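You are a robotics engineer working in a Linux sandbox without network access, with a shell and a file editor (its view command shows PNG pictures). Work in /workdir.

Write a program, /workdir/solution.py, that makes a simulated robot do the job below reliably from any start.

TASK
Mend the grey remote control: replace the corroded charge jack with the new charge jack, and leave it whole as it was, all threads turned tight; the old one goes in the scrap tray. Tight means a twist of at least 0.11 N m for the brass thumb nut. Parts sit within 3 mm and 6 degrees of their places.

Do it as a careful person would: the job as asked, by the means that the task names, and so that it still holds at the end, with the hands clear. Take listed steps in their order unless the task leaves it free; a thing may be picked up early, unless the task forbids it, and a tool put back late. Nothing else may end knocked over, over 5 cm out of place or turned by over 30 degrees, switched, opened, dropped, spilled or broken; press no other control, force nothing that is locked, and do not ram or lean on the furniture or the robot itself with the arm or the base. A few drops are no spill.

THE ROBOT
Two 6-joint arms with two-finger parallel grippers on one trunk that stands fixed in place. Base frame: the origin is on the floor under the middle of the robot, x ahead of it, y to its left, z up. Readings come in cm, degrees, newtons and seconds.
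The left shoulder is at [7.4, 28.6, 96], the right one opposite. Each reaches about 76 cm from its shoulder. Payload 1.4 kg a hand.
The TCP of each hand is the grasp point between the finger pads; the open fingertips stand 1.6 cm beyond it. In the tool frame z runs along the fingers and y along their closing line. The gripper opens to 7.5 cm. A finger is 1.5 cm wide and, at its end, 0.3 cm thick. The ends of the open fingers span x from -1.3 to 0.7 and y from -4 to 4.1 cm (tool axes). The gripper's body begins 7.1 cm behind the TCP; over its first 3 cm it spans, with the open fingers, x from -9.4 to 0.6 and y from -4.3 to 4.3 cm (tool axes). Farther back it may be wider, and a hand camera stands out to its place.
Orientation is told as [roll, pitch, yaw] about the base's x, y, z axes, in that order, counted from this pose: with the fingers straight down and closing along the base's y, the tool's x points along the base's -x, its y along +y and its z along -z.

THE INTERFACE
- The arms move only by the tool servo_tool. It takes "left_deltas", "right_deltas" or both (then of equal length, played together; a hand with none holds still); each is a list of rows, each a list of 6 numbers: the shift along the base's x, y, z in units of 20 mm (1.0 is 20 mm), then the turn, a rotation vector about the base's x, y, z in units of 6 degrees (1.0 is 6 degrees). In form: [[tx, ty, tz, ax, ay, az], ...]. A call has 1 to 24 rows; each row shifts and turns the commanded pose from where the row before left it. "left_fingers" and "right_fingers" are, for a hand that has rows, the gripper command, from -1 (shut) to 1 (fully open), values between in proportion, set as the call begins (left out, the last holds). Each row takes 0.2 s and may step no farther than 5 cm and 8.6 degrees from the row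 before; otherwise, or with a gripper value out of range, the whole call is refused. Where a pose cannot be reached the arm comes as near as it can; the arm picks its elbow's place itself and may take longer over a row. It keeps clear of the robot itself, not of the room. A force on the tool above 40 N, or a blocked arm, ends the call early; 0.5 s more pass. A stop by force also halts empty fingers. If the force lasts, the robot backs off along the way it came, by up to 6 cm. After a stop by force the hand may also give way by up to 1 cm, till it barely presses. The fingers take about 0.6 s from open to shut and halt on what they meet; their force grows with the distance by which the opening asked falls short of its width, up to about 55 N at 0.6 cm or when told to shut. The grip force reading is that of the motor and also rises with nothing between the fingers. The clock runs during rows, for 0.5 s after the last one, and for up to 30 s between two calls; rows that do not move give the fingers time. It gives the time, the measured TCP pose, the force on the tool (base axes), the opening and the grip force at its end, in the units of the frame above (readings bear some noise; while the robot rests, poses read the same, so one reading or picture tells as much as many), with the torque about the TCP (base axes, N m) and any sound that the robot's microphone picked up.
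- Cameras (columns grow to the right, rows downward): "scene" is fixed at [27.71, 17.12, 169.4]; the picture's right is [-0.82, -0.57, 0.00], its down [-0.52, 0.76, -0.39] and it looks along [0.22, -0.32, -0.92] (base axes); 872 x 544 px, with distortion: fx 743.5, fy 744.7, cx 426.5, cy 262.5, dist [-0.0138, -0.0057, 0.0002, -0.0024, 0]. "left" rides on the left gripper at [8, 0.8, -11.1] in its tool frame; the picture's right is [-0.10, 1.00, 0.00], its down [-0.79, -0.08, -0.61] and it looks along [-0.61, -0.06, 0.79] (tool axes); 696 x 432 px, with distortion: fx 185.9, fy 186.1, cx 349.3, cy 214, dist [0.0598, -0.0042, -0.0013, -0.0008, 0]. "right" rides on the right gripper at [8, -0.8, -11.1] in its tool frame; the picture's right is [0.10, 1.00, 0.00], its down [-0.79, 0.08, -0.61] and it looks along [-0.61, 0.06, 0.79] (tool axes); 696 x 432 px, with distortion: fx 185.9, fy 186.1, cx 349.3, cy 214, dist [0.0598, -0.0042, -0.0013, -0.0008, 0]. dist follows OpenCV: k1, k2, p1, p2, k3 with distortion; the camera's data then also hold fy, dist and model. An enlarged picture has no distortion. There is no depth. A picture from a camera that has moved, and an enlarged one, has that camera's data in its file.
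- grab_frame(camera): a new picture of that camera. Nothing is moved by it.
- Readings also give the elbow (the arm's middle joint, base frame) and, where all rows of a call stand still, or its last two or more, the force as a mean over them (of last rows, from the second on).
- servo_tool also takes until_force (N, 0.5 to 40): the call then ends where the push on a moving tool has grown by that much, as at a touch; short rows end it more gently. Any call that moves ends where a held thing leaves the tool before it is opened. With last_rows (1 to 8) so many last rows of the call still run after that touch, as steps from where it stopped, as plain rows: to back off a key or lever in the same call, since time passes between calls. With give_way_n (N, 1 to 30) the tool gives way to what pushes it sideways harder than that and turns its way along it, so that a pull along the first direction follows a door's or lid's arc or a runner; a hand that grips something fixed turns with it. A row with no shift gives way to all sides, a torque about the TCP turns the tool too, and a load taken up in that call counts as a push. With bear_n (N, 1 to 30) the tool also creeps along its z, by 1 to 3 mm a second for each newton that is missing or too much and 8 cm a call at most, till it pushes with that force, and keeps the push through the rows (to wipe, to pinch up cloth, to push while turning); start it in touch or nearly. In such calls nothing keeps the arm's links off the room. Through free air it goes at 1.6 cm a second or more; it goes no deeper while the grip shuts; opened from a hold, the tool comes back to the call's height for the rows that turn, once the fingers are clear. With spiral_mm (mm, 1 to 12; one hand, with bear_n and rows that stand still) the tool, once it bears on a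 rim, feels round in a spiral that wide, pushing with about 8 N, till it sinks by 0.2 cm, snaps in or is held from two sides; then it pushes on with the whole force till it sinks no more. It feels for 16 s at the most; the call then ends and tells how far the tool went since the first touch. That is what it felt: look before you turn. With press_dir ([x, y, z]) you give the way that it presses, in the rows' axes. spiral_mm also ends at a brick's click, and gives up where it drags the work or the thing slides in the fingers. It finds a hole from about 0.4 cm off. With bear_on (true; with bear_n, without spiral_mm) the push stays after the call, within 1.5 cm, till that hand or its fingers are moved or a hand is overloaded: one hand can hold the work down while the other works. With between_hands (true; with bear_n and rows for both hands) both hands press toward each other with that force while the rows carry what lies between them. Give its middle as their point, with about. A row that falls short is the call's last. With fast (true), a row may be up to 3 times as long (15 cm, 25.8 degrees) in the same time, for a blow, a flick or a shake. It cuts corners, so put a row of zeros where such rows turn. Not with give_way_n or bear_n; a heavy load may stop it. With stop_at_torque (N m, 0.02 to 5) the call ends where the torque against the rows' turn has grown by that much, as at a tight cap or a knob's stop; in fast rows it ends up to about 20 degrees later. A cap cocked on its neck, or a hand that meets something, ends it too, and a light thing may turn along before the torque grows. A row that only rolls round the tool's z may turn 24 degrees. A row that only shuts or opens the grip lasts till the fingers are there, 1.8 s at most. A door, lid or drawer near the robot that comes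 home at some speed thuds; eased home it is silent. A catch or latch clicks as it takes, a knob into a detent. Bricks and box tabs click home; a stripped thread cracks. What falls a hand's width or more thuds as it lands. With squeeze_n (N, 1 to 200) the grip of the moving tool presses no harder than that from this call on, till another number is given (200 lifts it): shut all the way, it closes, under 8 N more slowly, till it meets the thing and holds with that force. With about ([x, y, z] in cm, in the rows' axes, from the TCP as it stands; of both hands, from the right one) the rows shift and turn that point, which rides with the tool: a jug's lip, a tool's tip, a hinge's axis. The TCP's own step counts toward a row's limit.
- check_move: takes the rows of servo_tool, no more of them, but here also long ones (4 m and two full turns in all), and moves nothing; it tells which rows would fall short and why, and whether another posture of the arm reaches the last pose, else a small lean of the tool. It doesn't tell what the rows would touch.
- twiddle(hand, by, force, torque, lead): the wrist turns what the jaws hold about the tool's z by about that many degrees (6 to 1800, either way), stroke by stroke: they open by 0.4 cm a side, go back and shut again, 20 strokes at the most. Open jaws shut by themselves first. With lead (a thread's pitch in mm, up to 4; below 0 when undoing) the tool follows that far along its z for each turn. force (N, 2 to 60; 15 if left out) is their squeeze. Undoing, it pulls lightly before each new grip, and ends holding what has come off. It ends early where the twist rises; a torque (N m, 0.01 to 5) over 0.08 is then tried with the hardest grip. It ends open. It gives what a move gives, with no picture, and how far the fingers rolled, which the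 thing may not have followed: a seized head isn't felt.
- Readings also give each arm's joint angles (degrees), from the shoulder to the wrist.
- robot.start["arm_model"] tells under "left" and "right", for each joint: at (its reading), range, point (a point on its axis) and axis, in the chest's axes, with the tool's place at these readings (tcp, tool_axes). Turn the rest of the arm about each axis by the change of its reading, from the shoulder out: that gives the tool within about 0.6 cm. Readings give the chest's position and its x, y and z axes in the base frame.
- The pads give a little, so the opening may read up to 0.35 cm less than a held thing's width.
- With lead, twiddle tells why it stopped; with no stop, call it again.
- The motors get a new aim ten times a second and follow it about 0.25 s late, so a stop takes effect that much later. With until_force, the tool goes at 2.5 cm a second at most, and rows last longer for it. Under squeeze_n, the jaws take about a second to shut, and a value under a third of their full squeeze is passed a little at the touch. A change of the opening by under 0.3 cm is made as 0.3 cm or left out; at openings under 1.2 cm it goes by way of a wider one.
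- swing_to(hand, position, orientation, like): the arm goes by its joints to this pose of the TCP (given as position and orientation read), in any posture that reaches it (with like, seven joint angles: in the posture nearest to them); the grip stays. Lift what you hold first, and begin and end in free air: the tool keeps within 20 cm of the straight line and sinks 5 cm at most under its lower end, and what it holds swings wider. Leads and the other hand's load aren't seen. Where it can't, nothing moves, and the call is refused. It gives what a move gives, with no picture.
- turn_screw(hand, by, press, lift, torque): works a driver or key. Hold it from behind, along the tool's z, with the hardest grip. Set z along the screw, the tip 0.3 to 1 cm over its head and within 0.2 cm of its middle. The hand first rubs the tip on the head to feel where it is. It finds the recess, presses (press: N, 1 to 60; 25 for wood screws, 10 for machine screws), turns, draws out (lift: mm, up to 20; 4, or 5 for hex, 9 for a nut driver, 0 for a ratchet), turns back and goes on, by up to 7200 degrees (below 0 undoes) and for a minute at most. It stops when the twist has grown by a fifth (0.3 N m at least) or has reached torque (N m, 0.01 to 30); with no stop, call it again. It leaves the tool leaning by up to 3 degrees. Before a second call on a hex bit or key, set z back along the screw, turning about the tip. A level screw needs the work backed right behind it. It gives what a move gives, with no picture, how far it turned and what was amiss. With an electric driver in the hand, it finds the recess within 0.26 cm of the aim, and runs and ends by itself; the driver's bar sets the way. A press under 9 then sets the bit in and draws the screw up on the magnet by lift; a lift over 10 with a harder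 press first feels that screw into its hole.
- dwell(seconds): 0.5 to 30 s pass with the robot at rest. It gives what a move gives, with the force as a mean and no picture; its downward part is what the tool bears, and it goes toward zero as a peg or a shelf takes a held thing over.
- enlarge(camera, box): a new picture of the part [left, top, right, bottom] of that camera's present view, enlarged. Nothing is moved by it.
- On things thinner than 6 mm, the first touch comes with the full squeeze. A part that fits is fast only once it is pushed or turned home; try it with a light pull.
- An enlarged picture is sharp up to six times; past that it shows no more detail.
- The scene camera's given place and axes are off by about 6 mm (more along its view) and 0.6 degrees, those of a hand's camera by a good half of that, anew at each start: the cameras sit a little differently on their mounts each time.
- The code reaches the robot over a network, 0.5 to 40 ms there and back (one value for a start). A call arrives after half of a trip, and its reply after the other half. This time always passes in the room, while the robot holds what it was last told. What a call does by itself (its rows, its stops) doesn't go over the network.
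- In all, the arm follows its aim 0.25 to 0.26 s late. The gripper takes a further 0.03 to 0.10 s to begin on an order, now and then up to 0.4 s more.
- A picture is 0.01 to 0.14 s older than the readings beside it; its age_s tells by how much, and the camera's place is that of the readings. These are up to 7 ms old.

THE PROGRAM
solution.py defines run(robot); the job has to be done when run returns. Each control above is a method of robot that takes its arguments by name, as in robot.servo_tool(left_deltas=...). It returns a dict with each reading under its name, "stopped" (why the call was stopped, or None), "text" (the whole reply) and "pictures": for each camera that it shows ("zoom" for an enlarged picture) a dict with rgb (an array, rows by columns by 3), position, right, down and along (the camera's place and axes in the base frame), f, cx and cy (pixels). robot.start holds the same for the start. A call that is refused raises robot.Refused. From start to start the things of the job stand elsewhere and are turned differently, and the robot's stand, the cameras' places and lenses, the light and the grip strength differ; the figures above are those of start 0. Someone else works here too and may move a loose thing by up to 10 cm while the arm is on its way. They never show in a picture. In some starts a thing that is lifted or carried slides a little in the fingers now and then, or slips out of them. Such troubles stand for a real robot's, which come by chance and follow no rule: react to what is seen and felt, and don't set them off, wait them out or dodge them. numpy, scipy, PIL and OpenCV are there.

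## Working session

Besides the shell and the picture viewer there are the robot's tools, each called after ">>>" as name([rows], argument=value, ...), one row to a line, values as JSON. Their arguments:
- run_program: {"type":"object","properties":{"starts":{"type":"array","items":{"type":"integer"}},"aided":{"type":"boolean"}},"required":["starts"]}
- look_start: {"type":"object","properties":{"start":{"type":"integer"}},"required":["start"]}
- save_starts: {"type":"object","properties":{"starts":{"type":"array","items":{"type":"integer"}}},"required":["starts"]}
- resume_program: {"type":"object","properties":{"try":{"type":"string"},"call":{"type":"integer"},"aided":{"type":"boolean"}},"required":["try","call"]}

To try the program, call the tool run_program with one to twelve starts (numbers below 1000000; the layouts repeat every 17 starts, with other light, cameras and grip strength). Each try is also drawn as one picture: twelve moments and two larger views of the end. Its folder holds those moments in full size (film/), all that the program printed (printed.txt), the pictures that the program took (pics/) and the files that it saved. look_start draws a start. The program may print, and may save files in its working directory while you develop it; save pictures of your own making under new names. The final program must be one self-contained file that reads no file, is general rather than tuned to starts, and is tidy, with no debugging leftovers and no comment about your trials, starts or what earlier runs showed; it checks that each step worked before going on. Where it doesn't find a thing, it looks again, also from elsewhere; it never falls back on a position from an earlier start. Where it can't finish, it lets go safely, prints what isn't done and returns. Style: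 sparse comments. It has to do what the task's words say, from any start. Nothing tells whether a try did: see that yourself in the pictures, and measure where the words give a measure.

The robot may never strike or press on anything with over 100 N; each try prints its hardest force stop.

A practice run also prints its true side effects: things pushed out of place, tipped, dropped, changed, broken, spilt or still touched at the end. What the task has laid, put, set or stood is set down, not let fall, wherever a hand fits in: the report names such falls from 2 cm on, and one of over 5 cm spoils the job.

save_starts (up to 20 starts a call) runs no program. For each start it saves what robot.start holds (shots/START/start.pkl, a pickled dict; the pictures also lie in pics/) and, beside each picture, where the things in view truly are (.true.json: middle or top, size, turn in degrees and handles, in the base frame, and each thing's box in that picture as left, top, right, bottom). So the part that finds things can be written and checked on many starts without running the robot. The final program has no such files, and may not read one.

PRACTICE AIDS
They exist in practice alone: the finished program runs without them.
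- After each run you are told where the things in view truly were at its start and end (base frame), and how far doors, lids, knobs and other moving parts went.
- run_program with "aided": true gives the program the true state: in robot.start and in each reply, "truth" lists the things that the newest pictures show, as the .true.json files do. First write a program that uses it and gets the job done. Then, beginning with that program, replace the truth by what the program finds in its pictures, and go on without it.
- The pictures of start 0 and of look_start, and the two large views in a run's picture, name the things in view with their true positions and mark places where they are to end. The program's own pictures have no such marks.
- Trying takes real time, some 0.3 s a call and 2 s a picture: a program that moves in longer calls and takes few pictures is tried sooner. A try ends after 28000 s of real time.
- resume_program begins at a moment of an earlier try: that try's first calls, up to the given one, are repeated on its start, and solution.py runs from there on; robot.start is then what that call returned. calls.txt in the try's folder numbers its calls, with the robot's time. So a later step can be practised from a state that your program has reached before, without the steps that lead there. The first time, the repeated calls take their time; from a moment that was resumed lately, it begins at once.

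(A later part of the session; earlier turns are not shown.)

>>> run_program(starts=[200,201,202,203,204,205,206,207,208,209,210,211])

```text
start 200: the program ran to its end; ended at 863 s after 544 calls; force stops 0; side effects: none; picture: runs/050_start200/film.png
truly, at the start (base frame, cm): yellow battery pack middle [36.9, -7.0, 81.5], turned -90.0 degrees; red pack clamp middle [36.9, -13.3, 82.4], turned -90.0 degrees; new charge jack middle [38.8, 5.7, 75.9], turned 141.0 degrees; brass thumb nut middle [36.9, -15.4, 83.2], turned -90.0 degrees; scrap tray top [47.0, 8.3, 75.6], turned -90.0 degrees; grey remote control middle [42.9, -11.2, 79.4], turned -90.0 degrees; repair board middle [42.5, -13.2, 76.2], turned -90.0 degrees; scrap tray middle [47.0, 8.3, 76.1], turned -90.0 degrees
truly, at the end (base frame, cm): yellow battery pack middle [36.8, -7.1, 81.5], turned -91.0 degrees; red pack clamp middle [36.9, -13.4, 82.4], turned -91.0 degrees; new charge jack middle [36.9, -3.1, 79.2], turned -90.0 degrees; brass thumb nut middle [36.8, -15.4, 83.2], turned -35.0 degrees; corroded charge jack middle [47.1, 7.8, 76.3], turned -90.0 degrees; scrap tray top [47.0, 8.3, 75.6], turned -90.0 degrees; grey remote control middle [42.8, -11.3, 79.4], turned -90.0 degrees; repair board middle [42.4, -13.2, 76.2], turned -90.0 degrees; brown carton right bottom flap middle [50.2, 44.5, 74.4], turned to -0.0 degrees (shut 90.0, open 0.0); brown carton back bottom flap middle [49.8, 47.5, 75.1], turned to 0.0 degrees (shut 90.0, open 0.0); brown carton right wall middle [58.0, 44.5, 74.4], turned to 2.0 degrees (shut 90.0, open 0.0); brown carton back wall middle [58.0, 47.5, 75.1], turned to 178.0 degrees (shut 90.0, open 0.0); scrap tray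 middle [47.0, 8.3, 76.1], turned -90.0 degrees; brown carton front bottom flap middle [49.8, 61.5, 74.2], turned to 0.0 degrees (shut 90.0, open 0.0); brown carton left bottom flap middle [50.2, 64.5, 74.8], turned to 0.0 degrees (shut 90.0, open 0.0)
truly, parts that move: brown carton right bottom flap turns from 90 (shut) to 0 (open) degrees: -0 at the start, -0 to -0 on the way, -0 at the end; brown carton back bottom flap turns from 90 (shut) to 0 (open) degrees: 0 at the start, 0 to 0 on the way, 0 at the end; brown carton right wall turns from 90 (shut) to 0 (open) degrees: 2 at the start, 2 to 2 on the way, 2 at the end; brown carton back wall turns from 90 (shut) to 0 (open) degrees: 178 at the start, 178 to 178 on the way, 178 at the end; brown carton front bottom flap turns from 90 (shut) to 0 (open) degrees: 0 at the start, 0 to 0 on the way, 0 at the end; brown carton left bottom flap turns from 90 (shut) to 0 (open) degrees: 0 at the start, 0 to 0 on the way, 0 at the end; brown carton right top flap turns from 90 (shut) to 0 (open) degrees: -0 at the start, -0 to -0 on the way, -0 at the end
While trying to screw the thumb nut tight: the thumb nut has moved
The new jack is in, the remote control is whole again, and the old jack is in the scrap tray.

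start 201: the program ran to its end; ended at 874 s after 546 calls; force stops 1, the hardest at 40 N; side effects: none; picture: runs/050_start201/film.png
truly, at the start (base frame, cm): yellow battery pack middle [41.9, 7.9, 81.5], turned -90.0 degrees; red pack clamp middle [41.9, 1.7, 82.4], turned -90.0 degrees; new charge jack middle [37.1, 21.2, 75.9], turned 23.0 degrees; brass thumb nut middle [41.9, -0.4, 83.2], turned -90.0 degrees; scrap tray top [52.0, 23.3, 75.6], turned -90.0 degrees; grey remote control middle [47.9, 3.8, 79.4], turned -90.0 degrees; scrap tray middle [52.0, 23.3, 76.1], turned -90.0 degrees; repair board middle [47.5, 1.8, 76.2], turned -90.0 degrees; orange t-shirt middle [65.7, -42.6, 77.7], its own corners (two of the hem, then the upper outer ends) [[67.7, -48.1, 74.3], [64.0, -42.7, 74.1], [67.5, -33.4, 74.1], [70.7, -40.5, 74.1]], the middle of its top edge [67.4, -38.7, 79.3], 17% lying open
truly, at the end (base frame, cm): yellow battery pack middle [41.9, 8.0, 81.5], turned -90.0 degrees; red pack clamp middle [41.9, 1.7, 82.4], turned -91.0 degrees; new charge jack middle [41.9, 11.9, 79.2], turned -90.0 degrees; brass thumb nut middle [41.8, -0.4, 83.2], turned -1.0 degrees; corroded charge jack middle [52.0, 22.6, 76.3], turned -90.0 degrees; scrap tray top [52.0, 23.3, 75.6], turned -90.0 degrees; scrap tray middle [52.0, 23.3, 76.1], turned -90.0 degrees; brown carton right bottom flap middle [55.3, 59.5, 74.4], turned to -0.0 degrees (shut 90.0, open 0.0); brown carton back bottom flap middle [54.9, 62.5, 75.1], turned to 0.0 degrees (shut 90.0, open 0.0); grey remote control middle [47.9, 3.8, 79.4], turned -91.0 degrees; red tape gun middle [67.4, 40.9, 76.9], turned 2.0 degrees; orange t-shirt middle [65.7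, -42.6, 77.7], its own corners (two of the hem, then the upper outer ends) [[67.7, -48.1, 74.3], [64.0, -42.7, 74.1], [67.5, -33.4, 74.1], [70.7, -40.5, 74.1]], the middle of its top edge [67.4, -38.7, 79.3], 17% lying open; brown carton right wall middle [63.0, 59.5, 74.4], turned to 2.0 degrees (shut 90.0, open 0.0); repair board middle [47.5, 1.8, 76.2], turned -90.0 degrees
truly, parts that move: brown carton right bottom flap turns from 90 (shut) to 0 (open) degrees: -0 at the start, -0 to -0 on the way, -0 at the end; brown carton back bottom flap turns from 90 (shut) to 0 (open) degrees: 0 at the start, 0 to 0 on the way, 0 at the end; brown carton right wall turns from 90 (shut) to 0 (open) degrees: 2 at the start, 2 to 2 on the way, 2 at the end; brown carton back wall turns from 90 (shut) to 0 (open) degrees: 178 at the start, 178 to 178 on the way, 178 at the end; brown carton right top flap turns from 90 (shut) to 0 (open) degrees: -0 at the start, -0 to -0 on the way, -0 at the end
The new jack is in, the remote control is whole again, and the old jack is in the scrap tray.

start 202: the program ran to its end; ended at 850 s after 536 calls; force stops 0; side effects: none; picture: runs/050_start202/film.png
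truly, at the start (base frame, cm): yellow battery pack middle [36.9, -7.1, 81.5], turned -90.0 degrees; red pack clamp middle [36.9, -13.3, 82.4], turned -90.0 degrees; new charge jack middle [31.1, -12.3, 75.9], turned 162.0 degrees; brass thumb nut middle [36.9, -15.4, 83.2], turned -90.0 degrees; scrap tray top [47.0, 8.3, 75.6], turned -90.0 degrees; grey remote control middle [42.9, -11.2, 79.4], turned -90.0 degrees; repair board middle [42.5, -13.2, 76.2], turned -90.0 degrees; scrap tray middle [47.0, 8.3, 76.1], turned -90.0 degrees
truly, at the end (base frame, cm): yellow battery pack middle [36.8, -7.0, 81.5], turned -90.0 degrees; red pack clamp middle [36.8, -13.3, 82.4], turned -90.0 degrees; new charge jack middle [36.9, -3.0, 79.2], turned -90.0 degrees; brass thumb nut middle [36.8, -15.3, 83.2], turned -84.0 degrees; corroded charge jack middle [47.0, 7.8, 76.3], turned -90.0 degrees; scrap tray top [47.0, 8.3, 75.6], turned -90.0 degrees; brown carton right bottom flap middle [50.3, 44.5, 74.4], turned to -0.0 degrees (shut 90.0, open 0.0); brown carton back bottom flap middle [49.9, 47.5, 75.1], turned to 0.0 degrees (shut 90.0, open 0.0); grey remote control middle [42.9, -11.2, 79.4], turned -90.0 degrees; repair board middle [42.5, -13.2, 76.2], turned -90.0 degrees; brown carton right wall middle [58.0, 44.5, 74.4], turned to 2.0 degrees (shut 90.0, open 0.0); brown carton back wall middle [58.0, 47.5, 75.1], turned to 178.0 degrees (shut 90.0, open 0.0); brown carton front bottom flap middle [49.9, 61.5, 74.2], turned to 0.0 degrees (shut 90.0, open 0.0); scrap tray middle [47.0, 8.3, 76.1], turned -90.0 degrees; brown carton left bottom flap middle [50.3, 64.5, 74.8], turned to 0.0 degrees (shut 90.0, open 0.0); red tape gun middle [62.4, 25.9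, 76.9], turned 2.0 degrees
truly, parts that move: brown carton right bottom flap turns from 90 (shut) to 0 (open) degrees: -0 at the start, -0 to -0 on the way, -0 at the end; brown carton back bottom flap turns from 90 (shut) to 0 (open) degrees: 0 at the start, 0 to 0 on the way, 0 at the end; brown carton right wall turns from 90 (shut) to 0 (open) degrees: 2 at the start, 2 to 2 on the way, 2 at the end; brown carton back wall turns from 90 (shut) to 0 (open) degrees: 178 at the start, 178 to 178 on the way, 178 at the end; brown carton front bottom flap turns from 90 (shut) to 0 (open) degrees: 0 at the start, 0 to 0 on the way, 0 at the end; brown carton left bottom flap turns from 90 (shut) to 0 (open) degrees: 0 at the start, 0 to 0 on the way, 0 at the end; brown carton right top flap turns from 90 (shut) to 0 (open) degrees: -0 at the start, -0 to -0 on the way, -0 at the end
The new jack is in, the remote control is whole again, and the old jack is in the scrap tray.

start 203: the program ran to its end; ended at 832 s after 520 calls; force stops 0; side effects: none; picture: runs/050_start203/film.png
truly, at the start (base frame, cm): yellow battery pack middle [46.9, 3.0, 81.5], turned -90.0 degrees; red pack clamp middle [46.9, -3.3, 82.4], turned -90.0 degrees; new charge jack middle [41.2, 10.8, 75.9], turned -104.0 degrees; brass thumb nut middle [46.9, -5.4, 83.2], turned -90.0 degrees; scrap tray top [57.0, 18.3, 75.6], turned -90.0 degrees; grey remote control middle [52.9, -1.2, 79.4], turned -90.0 degrees; scrap tray middle [57.0, 18.3, 76.1], turned -90.0 degrees; repair board middle [52.5, -3.2, 76.2], turned -90.0 degrees
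truly, at the end (base frame, cm): yellow battery pack middle [46.9, 2.9, 81.5], turned -91.0 degrees; red pack clamp middle [46.8, -3.3, 82.4], turned -90.0 degrees; new charge jack middle [46.9, 6.9, 79.2], turned -91.0 degrees; brass thumb nut middle [46.8, -5.4, 83.2], turned -14.0 degrees; corroded charge jack middle [56.4, 17.9, 76.3], turned -90.0 degrees; scrap tray top [57.0, 18.3, 75.6], turned -90.0 degrees; scrap tray middle [57.0, 18.3, 76.1], turned -90.0 degrees; brown carton right bottom flap middle [60.2, 54.5, 74.4], turned to -0.0 degrees (shut 90.0, open 0.0); brown carton back bottom flap middle [59.8, 57.5, 75.1], turned to 0.0 degrees (shut 90.0, open 0.0); brown carton right wall middle [68.0, 54.5, 74.4], turned to 2.0 degrees (shut 90.0, open 0.0); grey remote control middle [52.9, -1.3, 79.4], turned -91.0 degrees
truly, parts that move: brown carton right bottom flap turns from 90 (shut) to 0 (open) degrees: -0 at the start, -0 to -0 on the way, -0 at the end; brown carton back bottom flap turns from 90 (shut) to 0 (open) degrees: 0 at the start, 0 to 0 on the way, 0 at the end; brown carton right wall turns from 90 (shut) to 0 (open) degrees: 2 at the start, 2 to 2 on the way, 2 at the end; brown carton back wall turns from 90 (shut) to 0 (open) degrees: 178 at the start, 178 to 178 on the way, 178 at the end; brown carton right top flap turns from 90 (shut) to 0 (open) degrees: -0 at the start, -0 to -0 on the way, -0 at the end
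The new jack is in, the remote control is whole again, and the old jack is in the scrap tray.

start 204: the program ran to its end; ended at 925 s after 599 calls; force stops 1, the hardest at 42 N; side effects: none; picture: runs/050_start204/film.png
truly, at the start (base frame, cm): yellow battery pack middle [46.9, -7.0, 81.5], turned -90.0 degrees; red pack clamp middle [46.9, -13.3, 82.4], turned -90.0 degrees; new charge jack middle [43.1, 4.7, 75.9], turned 171.0 degrees; brass thumb nut middle [46.9, -15.4, 83.2], turned -90.0 degrees; scrap tray top [53.6, 10.2, 75.6], turned 58.0 degrees; scrap tray middle [53.6, 10.2, 76.1], turned 58.0 degrees; grey remote control middle [52.9, -11.2, 79.4], turned -90.0 degrees; repair board middle [52.5, -13.2, 76.2], turned -90.0 degrees
truly, at the end (base frame, cm): yellow battery pack middle [45.3, -6.8, 81.8], turned -90.0 degrees; red pack clamp middle [45.1, -13.0, 82.9], turned -90.0 degrees; new charge jack middle [45.4, -2.9, 79.4], turned -90.0 degrees; brass thumb nut middle [45.2, -15.1, 83.7], turned 49.0 degrees; corroded charge jack middle [52.8, 10.4, 76.3], turned -89.0 degrees; scrap tray top [52.8, 10.3, 75.6], turned 59.0 degrees; grey remote control middle [51.3, -11.1, 80.0], turned -90.0 degrees; brown carton back bottom flap middle [59.8, 47.5, 75.1], turned to 0.0 degrees (shut 90.0, open 0.0); brown carton right bottom flap middle [60.2, 44.5, 74.4], turned to -0.0 degrees (shut 90.0, open 0.0); repair board middle [51.2, -13.0, 76.2], turned -88.0 degrees; scrap tray middle [52.8, 10.3, 76.1], turned 59.0 degrees
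truly, parts that move: brown carton right bottom flap turns from 90 (shut) to 0 (open) degrees: -0 at the start, -0 to -0 on the way, -0 at the end; brown carton back bottom flap turns from 90 (shut) to 0 (open) degrees: 0 at the start, 0 to 0 on the way, 0 at the end; brown carton front bottom flap turns from 90 (shut) to 0 (open) degrees: 0 at the start, 0 to 0 on the way, 0 at the end; brown carton right wall turns from 90 (shut) to 0 (open) degrees: 2 at the start, 2 to 2 on the way, 2 at the end; brown carton back wall turns from 90 (shut) to 0 (open) degrees: 178 at the start, 178 to 178 on the way, 178 at the end; brown carton left bottom flap turns from 90 (shut) to 0 (open) degrees: 0 at the start, 0 to 0 on the way, 0 at the end; brown carton right top flap turns from 90 (shut) to 0 (open) degrees: -0 at the start, -0 to -0 on the way, -0 at the end
While trying to put the corroded jack in the scrap tray: the right arm stopped: stopped in row 16 (left hand): the force on the tool passed its limit at 42 N (the readings are from after the stop); the commanded pose is now the measured one
The new jack is in, the remote control is whole again, and the old jack is in the scrap tray.

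start 205: the program ran to its end; ended at 637 s after 396 calls; force stops 0; side effects: none; picture: runs/050_start205/film.png
truly, at the start (base frame, cm): yellow battery pack middle [31.9, 3.0, 81.5], turned -90.0 degrees; red pack clamp middle [31.9, -3.3, 82.4], turned -90.0 degrees; new charge jack middle [33.0, 15.9, 75.9], turned 126.0 degrees; brass thumb nut middle [31.9, -5.4, 83.2], turned -90.0 degrees; scrap tray top [23.2, 15.8, 75.6], turned -174.0 degrees; grey remote control middle [37.9, -1.2, 79.4], turned -90.0 degrees; scrap tray middle [23.2, 15.8, 76.1], turned -174.0 degrees; repair board middle [37.5, -3.2, 76.2], turned -90.0 degrees; red tape gun middle [57.3, 35.9, 76.9], turned 2.0 degrees
truly, at the end (base frame, cm): yellow battery pack middle [22.8, 17.5, 78.1], turned -84.0 degrees; red pack clamp middle [27.9, -22.5, 76.1], turned -90.0 degrees; new charge jack middle [33.0, 15.9, 75.9], turned 126.0 degrees; brass thumb nut middle [35.9, -20.3, 75.9], turned -65.0 degrees; corroded charge jack middle [35.9, 22.8, 75.9], turned -90.0 degrees; scrap tray top [23.2, 15.8, 75.6], turned -174.0 degrees; scrap tray middle [23.2, 15.8, 76.1], turned -174.0 degrees; brown carton right bottom flap middle [45.2, 54.5, 74.4], turned to -0.0 degrees (shut 90.0, open 0.0); brown carton back bottom flap middle [44.8, 57.5, 75.1], turned to 0.0 degrees (shut 90.0, open 0.0); orange t-shirt middle [55.8, -47.6, 77.7], its own corners (two of the hem, then the upper outer ends) [[57.8, -53.1, 74.3], [54.1, -47.7, 74.1], [57.5, -38.3, 74.1], [60.7, -45.5, 74.1]], the middle of its top edge [57.5, -43.7, 79.3], 17% lying open; red tape gun middle [57.3, 35.9, 76.9], turned 2.0 degrees; grey remote control middle [37.9, -1.1, 79.4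], turned -90.0 degrees; brown carton right wall middle [53.0, 54.5, 74.4], turned to 2.0 degrees (shut 90.0, open 0.0); repair board middle [37.5, -3.2, 76.2], turned -90.0 degrees; brown carton back wall middle [53.0, 57.5, 75.1], turned to 178.0 degrees (shut 90.0, open 0.0); brown carton right top flap middle [60.7, 54.5, 74.4], turned to -0.0 degrees (shut 90.0, open 0.0)
truly, parts that move: brown carton right bottom flap turns from 90 (shut) to 0 (open) degrees: -0 at the start, -0 to -0 on the way, -0 at the end; brown carton back bottom flap turns from 90 (shut) to 0 (open) degrees: 0 at the start, 0 to 0 on the way, 0 at the end; brown carton right wall turns from 90 (shut) to 0 (open) degrees: 2 at the start, 2 to 2 on the way, 2 at the end; brown carton back wall turns from 90 (shut) to 0 (open) degrees: 178 at the start, 178 to 178 on the way, 178 at the end; brown carton right top flap turns from 90 (shut) to 0 (open) degrees: -0 at the start, -0 to -0 on the way, -0 at the end; brown carton back top flap turns from 90 (shut) to 0 (open) degrees: 0 at the start, 0 to 0 on the way, 0 at the end
While trying to put the corroded jack in the scrap tray: no hand has room there
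While trying to put the corroded jack in the scrap tray: no hand has room there
While trying to put the corroded jack in the scrap tray: no hand has room there
While trying to put the corroded jack in the scrap tray: no hand has room there
While trying to put the corroded jack in the scrap tray: no hand has room there
Not done: put the corroded jack in the scrap tray; fit the new jack; put the battery pack back; put the pack clamp back; screw the thumb nut tight; take the hands away

start 206: the program ran to its end; ended at 849 s after 527 calls; force stops 0; side effects: none; picture: runs/050_start206/film.png
truly, at the start (base frame, cm): yellow battery pack middle [36.9, 3.0, 81.5], turned -90.0 degrees; red pack clamp middle [36.9, -3.3, 82.4], turned -90.0 degrees; new charge jack middle [31.3, -0.1, 75.9], turned 54.0 degrees; brass thumb nut middle [36.9, -5.4, 83.2], turned -90.0 degrees; scrap tray top [47.0, 18.3, 75.6], turned -90.0 degrees; grey remote control middle [42.9, -1.2, 79.4], turned -90.0 degrees; scrap tray middle [47.0, 18.3, 76.1], turned -90.0 degrees; repair board middle [42.5, -3.2, 76.2], turned -90.0 degrees
truly, at the end (base frame, cm): yellow battery pack middle [36.8, 2.8, 81.5], turned -90.0 degrees; red pack clamp middle [36.8, -3.5, 82.4], turned -90.0 degrees; new charge jack middle [36.8, 6.8, 79.2], turned -90.0 degrees; brass thumb nut middle [36.8, -5.5, 83.2], turned -24.0 degrees; corroded charge jack middle [46.9, 17.7, 76.3], turned -90.0 degrees; scrap tray top [46.9, 18.3, 75.6], turned -90.0 degrees; scrap tray middle [46.9, 18.3, 76.1], turned -90.0 degrees; orange t-shirt middle [60.8, -47.6, 77.7], its own corners (two of the hem, then the upper outer ends) [[62.8, -53.1, 74.3], [59.1, -47.7, 74.1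], [62.5, -38.3, 74.1], [65.7, -45.5, 74.1]], the middle of its top edge [62.5, -43.7, 79.3], 17% lying open; brown carton right bottom flap middle [50.2, 54.5, 74.4], turned to -0.0 degrees (shut 90.0, open 0.0); brown carton back bottom flap middle [49.8, 57.5, 75.1], turned to 0.0 degrees (shut 90.0, open 0.0); grey remote control middle [42.8, -1.3, 79.4], turned -90.0 degrees; repair board middle [42.4, -3.2, 76.2], turned -90.0 degrees; red tape gun middle [62.3, 35.9, 76.9], turned 2.0 degrees; brown carton right wall middle [58.0, 54.5, 74.4], turned to 2.0 degrees (shut 90.0, open 0.0); brown carton back wall middle [58.0, 57.5, 75.1], turned to 178.0 degrees (shut 90.0, open 0.0); blue lead middle [57.6, -64.5, 74.3]
truly, parts that move: brown carton right bottom flap turns from 90 (shut) to 0 (open) degrees: -0 at the start, -0 to -0 on the way, -0 at the end; brown carton back bottom flap turns from 90 (shut) to 0 (open) degrees: 0 at the start, 0 to 0 on the way, 0 at the end; brown carton right wall turns from 90 (shut) to 0 (open) degrees: 2 at the start, 2 to 2 on the way, 2 at the end; brown carton back wall turns from 90 (shut) to 0 (open) degrees: 178 at the start, 178 to 178 on the way, 178 at the end
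The new jack is in, the remote control is whole again, and the old jack is in the scrap tray.

start 207: the program ran to its end; ended at 833 s after 529 calls; force stops 0; side effects: none; picture: runs/050_start207/film.png
truly, at the start (base frame, cm): yellow battery pack middle [46.9, 2.9, 81.5], turned -90.0 degrees; red pack clamp middle [46.9, -3.3, 82.4], turned -90.0 degrees; new charge jack middle [46.5, 12.6, 75.9], turned 34.0 degrees; brass thumb nut middle [46.9, -5.4, 83.2], turned -90.0 degrees; scrap tray top [52.0, 20.2, 75.6], turned -13.0 degrees; scrap tray middle [52.0, 20.2, 76.1], turned -13.0 degrees; grey remote control middle [52.9, -1.2, 79.4], turned -90.0 degrees; repair board middle [52.5, -3.2, 76.2], turned -90.0 degrees
truly, at the end (base frame, cm): yellow battery pack middle [46.9, 2.9, 81.5], turned -90.0 degrees; red pack clamp middle [46.8, -3.4, 82.4], turned -90.0 degrees; new charge jack middle [46.9, 6.8, 79.2], turned -90.0 degrees; brass thumb nut middle [46.8, -5.5, 83.2], turned -9.0 degrees; corroded charge jack middle [51.9, 20.3, 76.3], turned -90.0 degrees; scrap tray top [52.0, 20.2, 75.6], turned -13.0 degrees; scrap tray middle [52.0, 20.2, 76.1], turned -13.0 degrees; brown carton right bottom flap middle [60.3, 54.5, 74.4], turned to -0.0 degrees (shut 90.0, open 0.0); brown carton back bottom flap middle [59.9, 57.5, 75.1], turned to 0.0 degrees (shut 90.0, open 0.0)
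truly, parts that move: brown carton right bottom flap turns from 90 (shut) to 0 (open) degrees: -0 at the start, -0 to -0 on the way, -0 at the end; brown carton back bottom flap turns from 90 (shut) to 0 (open) degrees: 0 at the start, 0 to 0 on the way, 0 at the end; brown carton right wall turns from 90 (shut) to 0 (open) degrees: 2 at the start, 2 to 2 on the way, 2 at the end; brown carton back wall turns from 90 (shut) to 0 (open) degrees: 178 at the start, 178 to 178 on the way, 178 at the end; brown carton right top flap turns from 90 (shut) to 0 (open) degrees: -0 at the start, -0 to -0 on the way, -0 at the end
The new jack is in, the remote control is whole again, and the old jack is in the scrap tray.

start 208: the program ran to its end; ended at 932 s after 597 calls; force stops 0; side effects: none; picture: runs/050_start208/film.png
truly, at the start (base frame, cm): yellow battery pack middle [46.9, -7.0, 81.5], turned -90.0 degrees; red pack clamp middle [46.9, -13.3, 82.4], turned -90.0 degrees; new charge jack middle [43.5, 2.3, 75.9], turned 14.0 degrees; brass thumb nut middle [46.9, -15.4, 83.2], turned -90.0 degrees; scrap tray top [51.8, 10.2, 75.6], turned 36.0 degrees; grey remote control middle [52.9, -11.2, 79.4], turned -90.0 degrees; scrap tray middle [51.8, 10.2, 76.1], turned 36.0 degrees; repair board middle [52.5, -13.2, 76.2], turned -90.0 degrees
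truly, at the end (base frame, cm): yellow battery pack middle [46.9, -7.0, 81.5], turned -90.0 degrees; red pack clamp middle [46.8, -13.3, 82.4], turned -90.0 degrees; new charge jack middle [46.9, -3.1, 79.2], turned -90.0 degrees; brass thumb nut middle [46.8, -15.4, 83.2], turned 49.0 degrees; corroded charge jack middle [51.9, 9.1, 76.3], turned -90.0 degrees; scrap tray top [51.8, 10.2, 75.6], turned 36.0 degrees; grey remote control middle [52.9, -11.2, 79.4], turned -91.0 degrees; brown carton back bottom flap middle [59.8, 47.5, 75.1], turned to 0.0 degrees (shut 90.0, open 0.0); brown carton right bottom flap middle [60.2, 44.5, 74.4], turned to -0.0 degrees (shut 90.0, open 0.0); repair board middle [52.5, -13.1, 76.2], turned -90.0 degrees; scrap tray middle [51.8, 10.2, 76.1], turned 36.0 degrees; brown carton front bottom flap middle [59.8, 61.5, 74.2], turned to 0.0 degrees (shut 90.0, open 0.0); brown carton right wall middle [68.0, 44.5, 74.4], turned to 2.0 degrees (shut 90.0, open 0.0); brown carton back wall middle [68.0, 47.5, 75.1], turned to 178.0 degrees (shut 90.0, open 0.0)
truly, parts that move: brown carton right bottom flap turns from 90 (shut) to 0 (open) degrees: -0 at the start, -0 to -0 on the way, -0 at the end; brown carton back bottom flap turns from 90 (shut) to 0 (open) degrees: 0 at the start, 0 to 0 on the way, 0 at the end; brown carton front bottom flap turns from 90 (shut) to 0 (open) degrees: 0 at the start, 0 to 0 on the way, 0 at the end; brown carton right wall turns from 90 (shut) to 0 (open) degrees: 2 at the start, 2 to 2 on the way, 2 at the end; brown carton back wall turns from 90 (shut) to 0 (open) degrees: 178 at the start, 178 to 178 on the way, 178 at the end; brown carton right top flap turns from 90 (shut) to 0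 (open) degrees: -0 at the start, -0 to -0 on the way, -0 at the end
While trying to put the battery pack back: the left arm stopped: stopped in row 8 (left hand): the held thing left the tool; the commanded pose is now the measured one
While trying to screw the thumb nut tight: the thumb nut has moved
The new jack is in, the remote control is whole again, and the old jack is in the scrap tray.

start 209: the program ran to its end; ended at 881 s after 549 calls; force stops 0; side effects: none; picture: runs/050_start209/film.png
truly, at the start (base frame, cm): yellow battery pack middle [46.9, -7.0, 81.5], turned -90.0 degrees; red pack clamp middle [46.9, -13.3, 82.4], turned -90.0 degrees; new charge jack middle [41.2, -3.4, 75.9], turned -146.0 degrees; brass thumb nut middle [46.9, -15.4, 83.2], turned -90.0 degrees; scrap tray top [54.9, 10.0, 75.6], turned -103.0 degrees; grey remote control middle [52.9, -11.2, 79.4], turned -90.0 degrees; repair board middle [52.5, -13.2, 76.2], turned -90.0 degrees; scrap tray middle [54.9, 10.0, 76.1], turned -103.0 degrees
truly, at the end (base frame, cm): yellow battery pack middle [46.8, -7.1, 81.5], turned -90.0 degrees; red pack clamp middle [46.7, -13.4, 82.4], turned -90.0 degrees; new charge jack middle [46.8, -3.2, 79.2], turned -90.0 degrees; brass thumb nut middle [46.7, -15.5, 83.2], turned 92.0 degrees; corroded charge jack middle [54.9, 9.9, 76.3], turned -90.0 degrees; scrap tray top [54.9, 10.0, 75.6], turned -103.0 degrees; brown carton right bottom flap middle [60.2, 44.5, 74.4], turned to -0.0 degrees (shut 90.0, open 0.0); brown carton back bottom flap middle [59.8, 47.5, 75.1], turned to 0.0 degrees (shut 90.0, open 0.0); grey remote control middle [52.8, -11.3, 79.4], turned -90.0 degrees; repair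 board middle [52.4, -13.2, 76.2], turned -90.0 degrees; scrap tray middle [54.9, 10.0, 76.1], turned -103.0 degrees; brown carton right wall middle [68.0, 44.5, 74.4], turned to 2.0 degrees (shut 90.0, open 0.0); brown carton front bottom flap middle [59.8, 61.5, 74.2], turned to 0.0 degrees (shut 90.0, open 0.0); brown carton back wall middle [68.0, 47.5, 75.1], turned to 178.0 degrees (shut 90.0, open 0.0); brown carton left bottom flap middle [60.2, 64.5, 74.8], turned to 0.0 degrees (shut 90.0, open 0.0)
truly, parts that move: brown carton right bottom flap turns from 90 (shut) to 0 (open) degrees: -0 at the start, -0 to -0 on the way, -0 at the end; brown carton back bottom flap turns from 90 (shut) to 0 (open) degrees: 0 at the start, 0 to 0 on the way, 0 at the end; brown carton right wall turns from 90 (shut) to 0 (open) degrees: 2 at the start, 2 to 2 on the way, 2 at the end; brown carton front bottom flap turns from 90 (shut) to 0 (open) degrees: 0 at the start, 0 to 0 on the way, 0 at the end; brown carton back wall turns from 90 (shut) to 0 (open) degrees: 178 at the start, 178 to 178 on the way, 178 at the end; brown carton left bottom flap turns from 90 (shut) to 0 (open) degrees: 0 at the start, 0 to 0 on the way, 0 at the end; brown carton right top flap turns from 90 (shut) to 0 (open) degrees: -0 at the start, -0 to -0 on the way, -0 at the end
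The new jack is in, the remote control is whole again, and the old jack is in the scrap tray.

start 210: the program ran to its end; ended at 876 s after 555 calls; force stops 1, the hardest at 40 N; side effects: none; picture: runs/050_start210/film.png
truly, at the start (base frame, cm): yellow battery pack middle [31.9, -2.0, 81.5], turned -90.0 degrees; red pack clamp middle [31.9, -8.3, 82.4], turned -90.0 degrees; new charge jack middle [38.9, 6.0, 75.9], turned -32.0 degrees; brass thumb nut middle [31.9, -10.4, 83.2], turned -90.0 degrees; scrap tray top [38.4, 15.1, 75.6], turned -80.0 degrees; grey remote control middle [37.9, -6.2, 79.4], turned -90.0 degrees; scrap tray middle [38.4, 15.1, 76.1], turned -80.0 degrees; repair board middle [37.5, -8.2, 76.2], turned -90.0 degrees; red tape gun middle [57.3, 30.9, 76.9], turned 2.0 degrees; repair leaflet middle [70.0, -9.1, 87.3], turned -92.0 degrees
truly, at the end (base frame, cm): yellow battery pack middle [31.7, -2.2, 81.5], turned -90.0 degrees; red pack clamp middle [31.6, -8.5, 82.4], turned -90.0 degrees; new charge jack middle [31.7, 1.8, 79.2], turned -90.0 degrees; brass thumb nut middle [31.6, -10.5, 83.2], turned -8.0 degrees; corroded charge jack middle [38.5, 14.4, 76.3], turned -90.0 degrees; scrap tray top [38.3, 15.1, 75.6], turned -81.0 degrees; brown carton right bottom flap middle [45.2, 49.5, 74.4], turned to -0.0 degrees (shut 90.0, open 0.0); brown carton back bottom flap middle [44.8, 52.5, 75.1], turned to 0.0 degrees (shut 90.0, open 0.0); scrap tray middle [38.3, 15.1, 76.1], turned -81.0 degrees; grey remote control middle [37.7, -6.4, 79.4], turned -90.0 degrees; brown carton right wall middle [53.0, 49.5, 74.4], turned to 2.0 degrees (shut 90.0, open 0.0); repair board middle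 [37.3, -8.2, 76.2], turned -90.0 degrees; brown carton back wall middle [53.0, 52.5, 75.1], turned to 178.0 degrees (shut 90.0, open 0.0); orange t-shirt middle [55.8, -52.6, 77.7], its own corners (two of the hem, then the upper outer ends) [[57.8, -58.1, 74.3], [54.1, -52.7, 74.1], [57.5, -43.3, 74.1], [60.7, -50.5, 74.1]], the middle of its top edge [57.5, -48.7, 79.3], 17% lying open; red tape gun middle [57.3, 30.9, 76.9], turned 2.0 degrees; brown carton front bottom flap middle [44.8, 66.5, 74.2], turned to 0.0 degrees (shut 90.0, open 0.0)
truly, parts that move: brown carton right bottom flap turns from 90 (shut) to 0 (open) degrees: -0 at the start, -0 to -0 on the way, -0 at the end; brown carton back bottom flap turns from 90 (shut) to 0 (open) degrees: 0 at the start, 0 to 0 on the way, 0 at the end; brown carton right wall turns from 90 (shut) to 0 (open) degrees: 2 at the start, 2 to 2 on the way, 2 at the end; brown carton back wall turns from 90 (shut) to 0 (open) degrees: 178 at the start, 178 to 178 on the way, 178 at the end; brown carton front bottom flap turns from 90 (shut) to 0 (open) degrees: 0 at the start, 0 to 0 on the way, 0 at the end; brown carton right top flap turns from 90 (shut) to 0 (open) degrees: -0 at the start, -0 to -0 on the way, -0 at the end
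The new jack is in, the remote control is whole again, and the old jack is in the scrap tray.

start 211: the program ran to its end; ended at 895 s after 572 calls; force stops 0; side effects: none; picture: runs/050_start211/film.png
truly, at the start (base frame, cm): yellow battery pack middle [41.9, -12.1, 81.5], turned -90.0 degrees; red pack clamp middle [41.9, -18.3, 82.4], turned -90.0 degrees; new charge jack middle [44.1, -1.1, 75.9], turned 178.0 degrees; brass thumb nut middle [41.9, -20.4, 83.2], turned -90.0 degrees; scrap tray top [52.0, 3.3, 75.6], turned -90.0 degrees; grey remote control middle [47.9, -16.2, 79.4], turned -90.0 degrees; repair board middle [47.5, -18.2, 76.2], turned -90.0 degrees; scrap tray middle [52.0, 3.3, 76.1], turned -90.0 degrees
truly, at the end (base frame, cm): yellow battery pack middle [41.9, -12.0, 81.5], turned -91.0 degrees; red pack clamp middle [41.8, -18.3, 82.4], turned -90.0 degrees; new charge jack middle [41.9, -8.1, 79.2], turned -90.0 degrees; brass thumb nut middle [41.8, -20.4, 83.2], turned 28.0 degrees; corroded charge jack middle [52.4, 2.7, 76.3], turned -87.0 degrees; scrap tray top [52.0, 3.3, 75.6], turned -90.0 degrees; grey remote control middle [47.8, -16.2, 79.4], turned -91.0 degrees; repair board middle [47.4, -18.2, 76.2], turned -90.0 degrees; brown carton back bottom flap middle [54.9, 42.5, 75.1], turned to 0.0 degrees (shut 90.0, open 0.0); brown carton right bottom flap middle [55.3, 39.5, 74.4], turned to -0.0 degrees (shut 90.0, open 0.0); brown carton front bottom flap middle [54.9, 56.5, 74.2], turned to 0.0 degrees (shut 90.0, open 0.0); brown carton left bottom flap middle [55.3, 59.5, 74.8], turned to 0.0 degrees (shut 90.0, open 0.0); brown carton right wall middle [63.0, 39.5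, 74.4], turned to 2.0 degrees (shut 90.0, open 0.0); brown carton back wall middle [63.0, 42.5, 75.1], turned to 178.0 degrees (shut 90.0, open 0.0)
truly, parts that move: brown carton right bottom flap turns from 90 (shut) to 0 (open) degrees: -0 at the start, -0 to -0 on the way, -0 at the end; brown carton back bottom flap turns from 90 (shut) to 0 (open) degrees: 0 at the start, 0 to 0 on the way, 0 at the end; brown carton front bottom flap turns from 90 (shut) to 0 (open) degrees: 0 at the start, 0 to 0 on the way, 0 at the end; brown carton left bottom flap turns from 90 (shut) to 0 (open) degrees: 0 at the start, 0 to 0 on the way, 0 at the end; brown carton right wall turns from 90 (shut) to 0 (open) degrees: 2 at the start, 2 to 2 on the way, 2 at the end; brown carton back wall turns from 90 (shut) to 0 (open) degrees: 178 at the start, 178 to 178 on the way, 178 at the end; brown carton right top flap turns from 90 (shut) to 0 (open) degrees: -0 at the start, -0 to -0 on the way, -0 at the end; brown carton back top flap turns from 90 (shut) to 0 (open) degrees: 0 at the start, 0 to 0 on the way, 0 at the end
While trying to fit the new jack: the new jack has moved
The new jack is in, the remote control is whole again, and the old jack is in the scrap tray.
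```

```bash
cd /workdir && cp solution.py dev/solution_050.py && ls runs/050_start204 && grep -n -i "stop" runs/050_start204/calls.txt | head; sed -n 1,3p runs/050_start204/calls.txt | cut -c1-200; ls runs/050_start204/film; ls runs/050_start204/pics | head -5; ls runs/050_start204/pics | wc -l
```

```text
calls.txt
film
film.png
pics
printed.txt
solution.py
1 2.0 s swing_to
2 5.7 s servo_tool
3 6.4 s swing_to
00_0s.png
01_35s.png
02_69s.png
03_107s.png
04_155s.png
05_230s.png
06_290s.png
07_402s.png
08_557s.png
09_693s.png
10_815s.png
11_925s.png
000_left.json
000_left.png
000_right.json
000_right.png
000_scene.json
294
```

View /workdir/runs/050_start204/film.png

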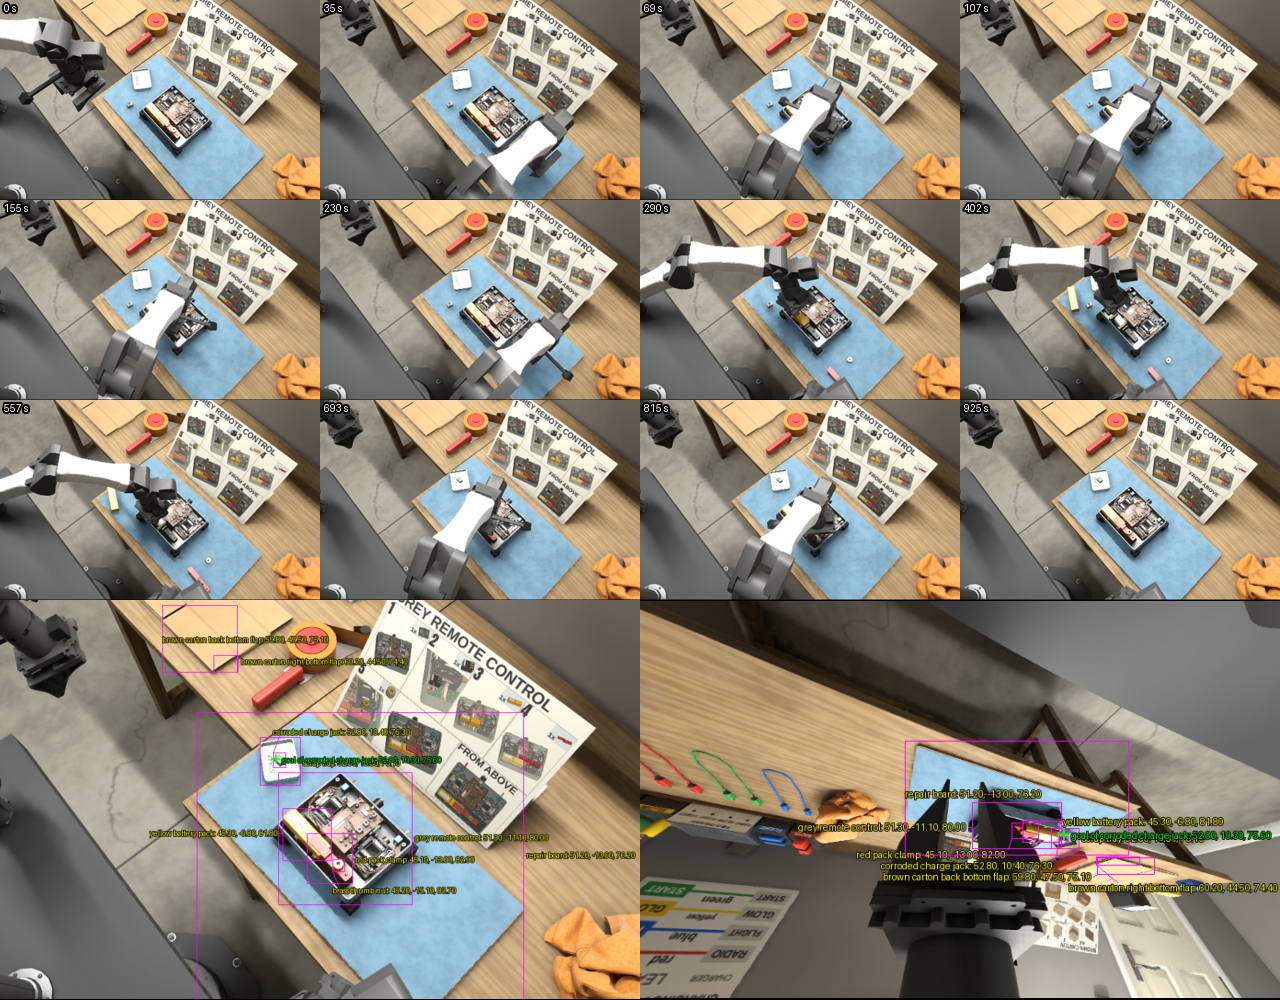

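```bash
cd /workdir && awk '$2>385 && $2<470' runs/050_start204/calls.txt | tr '\n' ';' | sed 's/servo_tool/sv/g; s/enlarge/en/g; s/ s / /g'; echo; ls runs/050_start204/pics | grep png | tr '\n' ' ' | cut -c1-2400
```

```text
237 388.6 sv;238 388.6 en;239 388.7 en;240 391.8 sv;241 391.8 en;242 394.0 sv;243 394.7 sv;244 395.6 sv;245 398.6 sv;246 399.3 swing_to;247 402.4 sv;248 402.4 en;249 405.6 sv;250 405.6 en;251 408.9 sv;252 408.9 en;253 410.3 sv;254 411.6 sv;255 412.9 sv;256 412.9 en;257 414.0 sv;258 414.8 swing_to;259 419.5 sv;260 419.5 en;261 422.1 sv;262 422.1 en;263 423.5 sv;264 423.5 en;265 426.7 sv;266 429.0 sv;267 429.7 sv;268 431.0 sv;269 432.3 sv;270 433.6 sv;271 435.0 sv;272 436.3 sv;273 438.7 sv;274 441.0 sv;275 443.5 sv;276 443.5 en;277 444.4 swing_to;278 449.2 sv;279 449.9 swing_to;280 455.3 sv;281 456.2 sv;282 456.2 en;283 456.9 swing_to;284 460.1 sv;285 460.1 en;286 463.6 sv;287 465.8 sv;288 466.5 sv;289 467.4 sv;290 469.9 sv;291 469.9 en;
000_left.png 000_right.png 000_scene.png 006_left.png 007_zoom.png 009_zoom.png 010_zoom.png 011_zoom.png 012_zoom.png 016_zoom.png 023_right.png 024_zoom.png 028_zoom.png 033_zoom.png 038_zoom.png 040_zoom.png 042_zoom.png 058_zoom.png 068_zoom.png 077_zoom.png 086_zoom.png 097_zoom.png 106_zoom.png 115_zoom.png 123_zoom.png 131_zoom.png 135_zoom.png 137_zoom.png 144_zoom.png 147_zoom.png 149_zoom.png 156_zoom.png 161_zoom.png 163_zoom.png 168_zoom.png 173_zoom.png 177_zoom.png 179_zoom.png 181_zoom.png 183_zoom.png 185_zoom.png 187_zoom.png 193_zoom.png 200_zoom.png 208_zoom.png 210_zoom.png 212_zoom.png 216_zoom.png 219_zoom.png 234_zoom.png 241_zoom.png 246_zoom.png 250_zoom.png 253_zoom.png 255_zoom.png 259_zoom.png 263_zoom.png 266_zoom.png 277_zoom.png 278_zoom.png 280_zoom.png 288_zoom.png 290_zoom.png 292_zoom.png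 296_zoom.png 300_zoom.png 302_zoom.png 304_zoom.png 317_zoom.png 324_zoom.png 327_zoom.png 333_zoom.png 338_zoom.png 339_zoom.png 340_zoom.png 342_zoom.png 345_zoom.png 349_zoom.png 354_zoom.png 355_zoom.png 361_zoom.png 365_zoom.png 367_zoom.png 369_zoom.png 376_zoom.png 380_zoom.png 381_zoom.png 383_zoom.png 385_zoom.png 388_zoom.png 390_zoom.png 392_zoom.png 406_zoom.png 407_zoom.png 409_zoom.png 411_zoom.png 414_zoom.png 419_zoom.png 420_zoom.png 422_zoom.png 424_zoom.png 427_zoom.png 429_zoom.png 431_zoom.png 433_zoom.png 438_zoom.png 439_zoom.png 447_zoom.png 449_zoom.png 451_zoom.png 454_zoom.png 458_zoom.png 459_zoom.png 461_zoom.png 465_zoom.png 467_zoom.png 470_zoom.png 472_zoom.png 477_zoom.png 478_zoom.png 482_zoom.png 484_zoom.png 486_zoom.png 489_zoom.png 492_zoom.png 493_zoom.png 495_zoom.png 500_zoom.png 502_zoom.png 504_zoom.png 506_zoom.png 512_zoom.png 526_zoom.png 533_zoom.png 540_zoom.png 548_zoom.png 556_zoom.png 564_zoom.png 573_zoom.png 581_zoom.png 588_zoom.png 590_zoom.png 599_zoom.png 615_zoom.png 629_zoom.png 651_zoom.png 652_zoom.png 
```

```bash
cd /workdir && for s in 201 204 208 210; do echo == $s; awk '{if ($4=="swing_to" && p=="swing_to") print; p=$4}' runs/050_start$s/calls.txt; done; awk '$1>195 && $1<240' runs/050_start204/calls.txt | tr '\n' ';' | sed 's/servo_tool/sv/g; s/enlarge/en/g; s/ s / /g'
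```

```text
== 201
228 395.8 s swing_to
== 204
233 382.0 s swing_to
== 208
308 510.3 s swing_to
== 210
238 395.1 s swing_to
196 326.8 sv;197 329.3 sv;198 329.3 en;199 330.1 swing_to;200 334.8 sv;201 336.9 swing_to;202 342.2 sv;203 342.9 sv;204 342.9 en;205 346.9 sv;206 347.6 sv;207 348.5 sv;208 351.6 sv;209 351.6 en;210 352.4 swing_to;211 357.8 sv;212 358.5 sv;213 358.5 en;214 361.0 sv;215 361.0 en;216 364.2 sv;217 364.2 en;218 365.5 sv;219 366.9 sv;220 368.2 sv;221 368.2 en;222 369.5 sv;223 370.8 sv;224 372.1 sv;225 372.1 en;226 373.5 sv;227 374.8 sv;228 374.8 en;229 376.1 sv;230 376.9 swing_to;231 380.5 sv;232 381.2 swing_to;233 382.0 swing_to;234 382.7 sv;235 383.4 sv;236 384.1 swing_to;237 388.6 sv;238 388.6 en;239 388.7 en;
```

```bash
cd /workdir && cat > dev/peek.py <<'EOF'
def run(robot):
    s=robot.start
    for k in s:
        if k not in ('pictures','arm_model','text','truth') and 'chest' not in k: print(k,s[k],end='; ')
    r=robot.enlarge(camera='scene',box=[220,60,720,460])
    for t in r.get('truth') or []:
        if any(w in t['name'] for w in ('remote','jack','board')): print(t['name'],t.get('centre'),t.get('yaw'),t.get('tilt'))
    robot.grab_frame(camera='left'); robot.grab_frame(camera='right')
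EOF
cp dev/peek.py solution.py
```

```text
(no output)
```

>>> resume_program(try="050_start204", call=231, aided=true)

```text
start 204: the program ran to its end; ended at 381 s after 3 calls; force stops 1, the hardest at 42 N; side effects: mend old jack is still touched; picture: runs/051_start204/film.png
truly, at the start (base frame, cm): yellow battery pack middle [46.9, -7.0, 81.5], turned -90.0 degrees; red pack clamp middle [46.9, -13.3, 82.4], turned -90.0 degrees; new charge jack middle [43.1, 4.7, 75.9], turned 171.0 degrees; brass thumb nut middle [46.9, -15.4, 83.2], turned -90.0 degrees; scrap tray top [53.6, 10.2, 75.6], turned 58.0 degrees; scrap tray middle [53.6, 10.2, 76.1], turned 58.0 degrees; grey remote control middle [52.9, -11.2, 79.4], turned -90.0 degrees; repair board middle [52.5, -13.2, 76.2], turned -90.0 degrees
truly, at the end (base frame, cm): yellow battery pack middle [39.7, 10.5, 76.6], turned -118.0 degrees; red pack clamp middle [43.3, -32.3, 76.1], turned -92.0 degrees; new charge jack middle [42.8, 4.7, 75.9], turned 172.0 degrees; brass thumb nut middle [50.3, -30.1, 75.9], turned 50.0 degrees; corroded charge jack middle [46.2, -3.4, 79.9], turned -91.0 degrees; grey remote control middle [52.1, -11.6, 80.0], turned -91.0 degrees; repair board middle [51.2, -13.0, 76.2], turned -88.0 degrees; scrap tray middle [52.7, 10.3, 76.1], turned 59.0 degrees; repair leaflet middle [79.4, -8.0, 87.3], turned -88.0 degrees; red tape gun middle [72.3, 25.9, 76.9], turned 2.0 degrees
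truly, parts that move: brown carton right bottom flap turns from 90 (shut) to 0 (open) degrees: -0 at the start, -0 to -0 on the way, -0 at the end; brown carton back bottom flap turns from 90 (shut) to 0 (open) degrees: 0 at the start, 0 to 0 on the way, 0 at the end; brown carton front bottom flap turns from 90 (shut) to 0 (open) degrees: 0 at the start, 0 to 0 on the way, 0 at the end; brown carton right wall turns from 90 (shut) to 0 (open) degrees: 2 at the start, 2 to 2 on the way, 2 at the end; brown carton back wall turns from 90 (shut) to 0 (open) degrees: 178 at the start, 178 to 178 on the way, 178 at the end; brown carton left bottom flap turns from 90 (shut) to 0 (open) degrees: 0 at the start, 0 to 0 on the way, 0 at the end
stopped stopped in row 16 (left hand): the force on the tool passed its limit at 42 N (the readings are from after the stop); the commanded pose is now the measured one; clock 380.5; left_position [46.48, -4.37, 82.04]; left_orientation [2.3, -16.9, -96.0]; left_ft_force [1.2, -1.9, -1.1]; left_wrist_torque [-0.2, -0.16, -0.11]; left_grip_width 1.42; left_grip_force 32.8; left_joint angles [40.2, 63.2, 0.0, 43.9, 61.4, 77.4, -54.2]; left_elbow [25.5, 13.51, 107.9]; right_position [44.71, -21.32, 90.12]; right_orientation [23.1, -18.2, 0.7]; right_ft_force [3.7, 0.2, 0.2]; right_wrist_torque [0.09, -0.09, -0.03]; right_grip_width 0.0; right_grip_force 20.2; right_joint angles [3.2, 21.7, 0.0, 99.4, 39.8, 67.7, 2.6]; right_elbow [17.8, -29.3, 120.51]; right joints allow a turn about the tool's z of [120.0, -120.0]; stops so far 1, the hardest at 42 N; stopped in row 16 (left hand) the force on the tool passed its limit at 42 N (the readings are from after the stop); the commanded pose is now the measured one; new charge jack [42.8, 4.7,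 75.9] 172.0 0
grey remote control [52.1, -11.6, 80.0] -91.0 0
repair board [51.2, -13.0, 76.2] -88.0 0
```

```bash
cd /workdir && ls runs/051_start204/pics | tail -8; python - <<'EOF'
import cv2,glob,numpy as np
fs=sorted(glob.glob('/workdir/runs/051_start204/pics/*.png'))[-3:]
print(fs)
ims=[cv2.resize(cv2.imread(f),(600,420)) for f in fs]+[cv2.resize(cv2.imread(f'/workdir/runs/050_start204/pics/{n}_zoom.png'),(600,420)) for n in (246,259,266)]
cv2.imwrite('/tmp/k.png',np.vstack([np.hstack(ims[:3]),np.hstack(ims[3:])]))
EOF
```

```text
272_zoom.json
272_zoom.png
273_left.json
273_left.png
274_right.json
274_right.png
['/workdir/runs/051_start204/pics/272_zoom.png', '/workdir/runs/051_start204/pics/273_left.png', '/workdir/runs/051_start204/pics/274_right.png']
```

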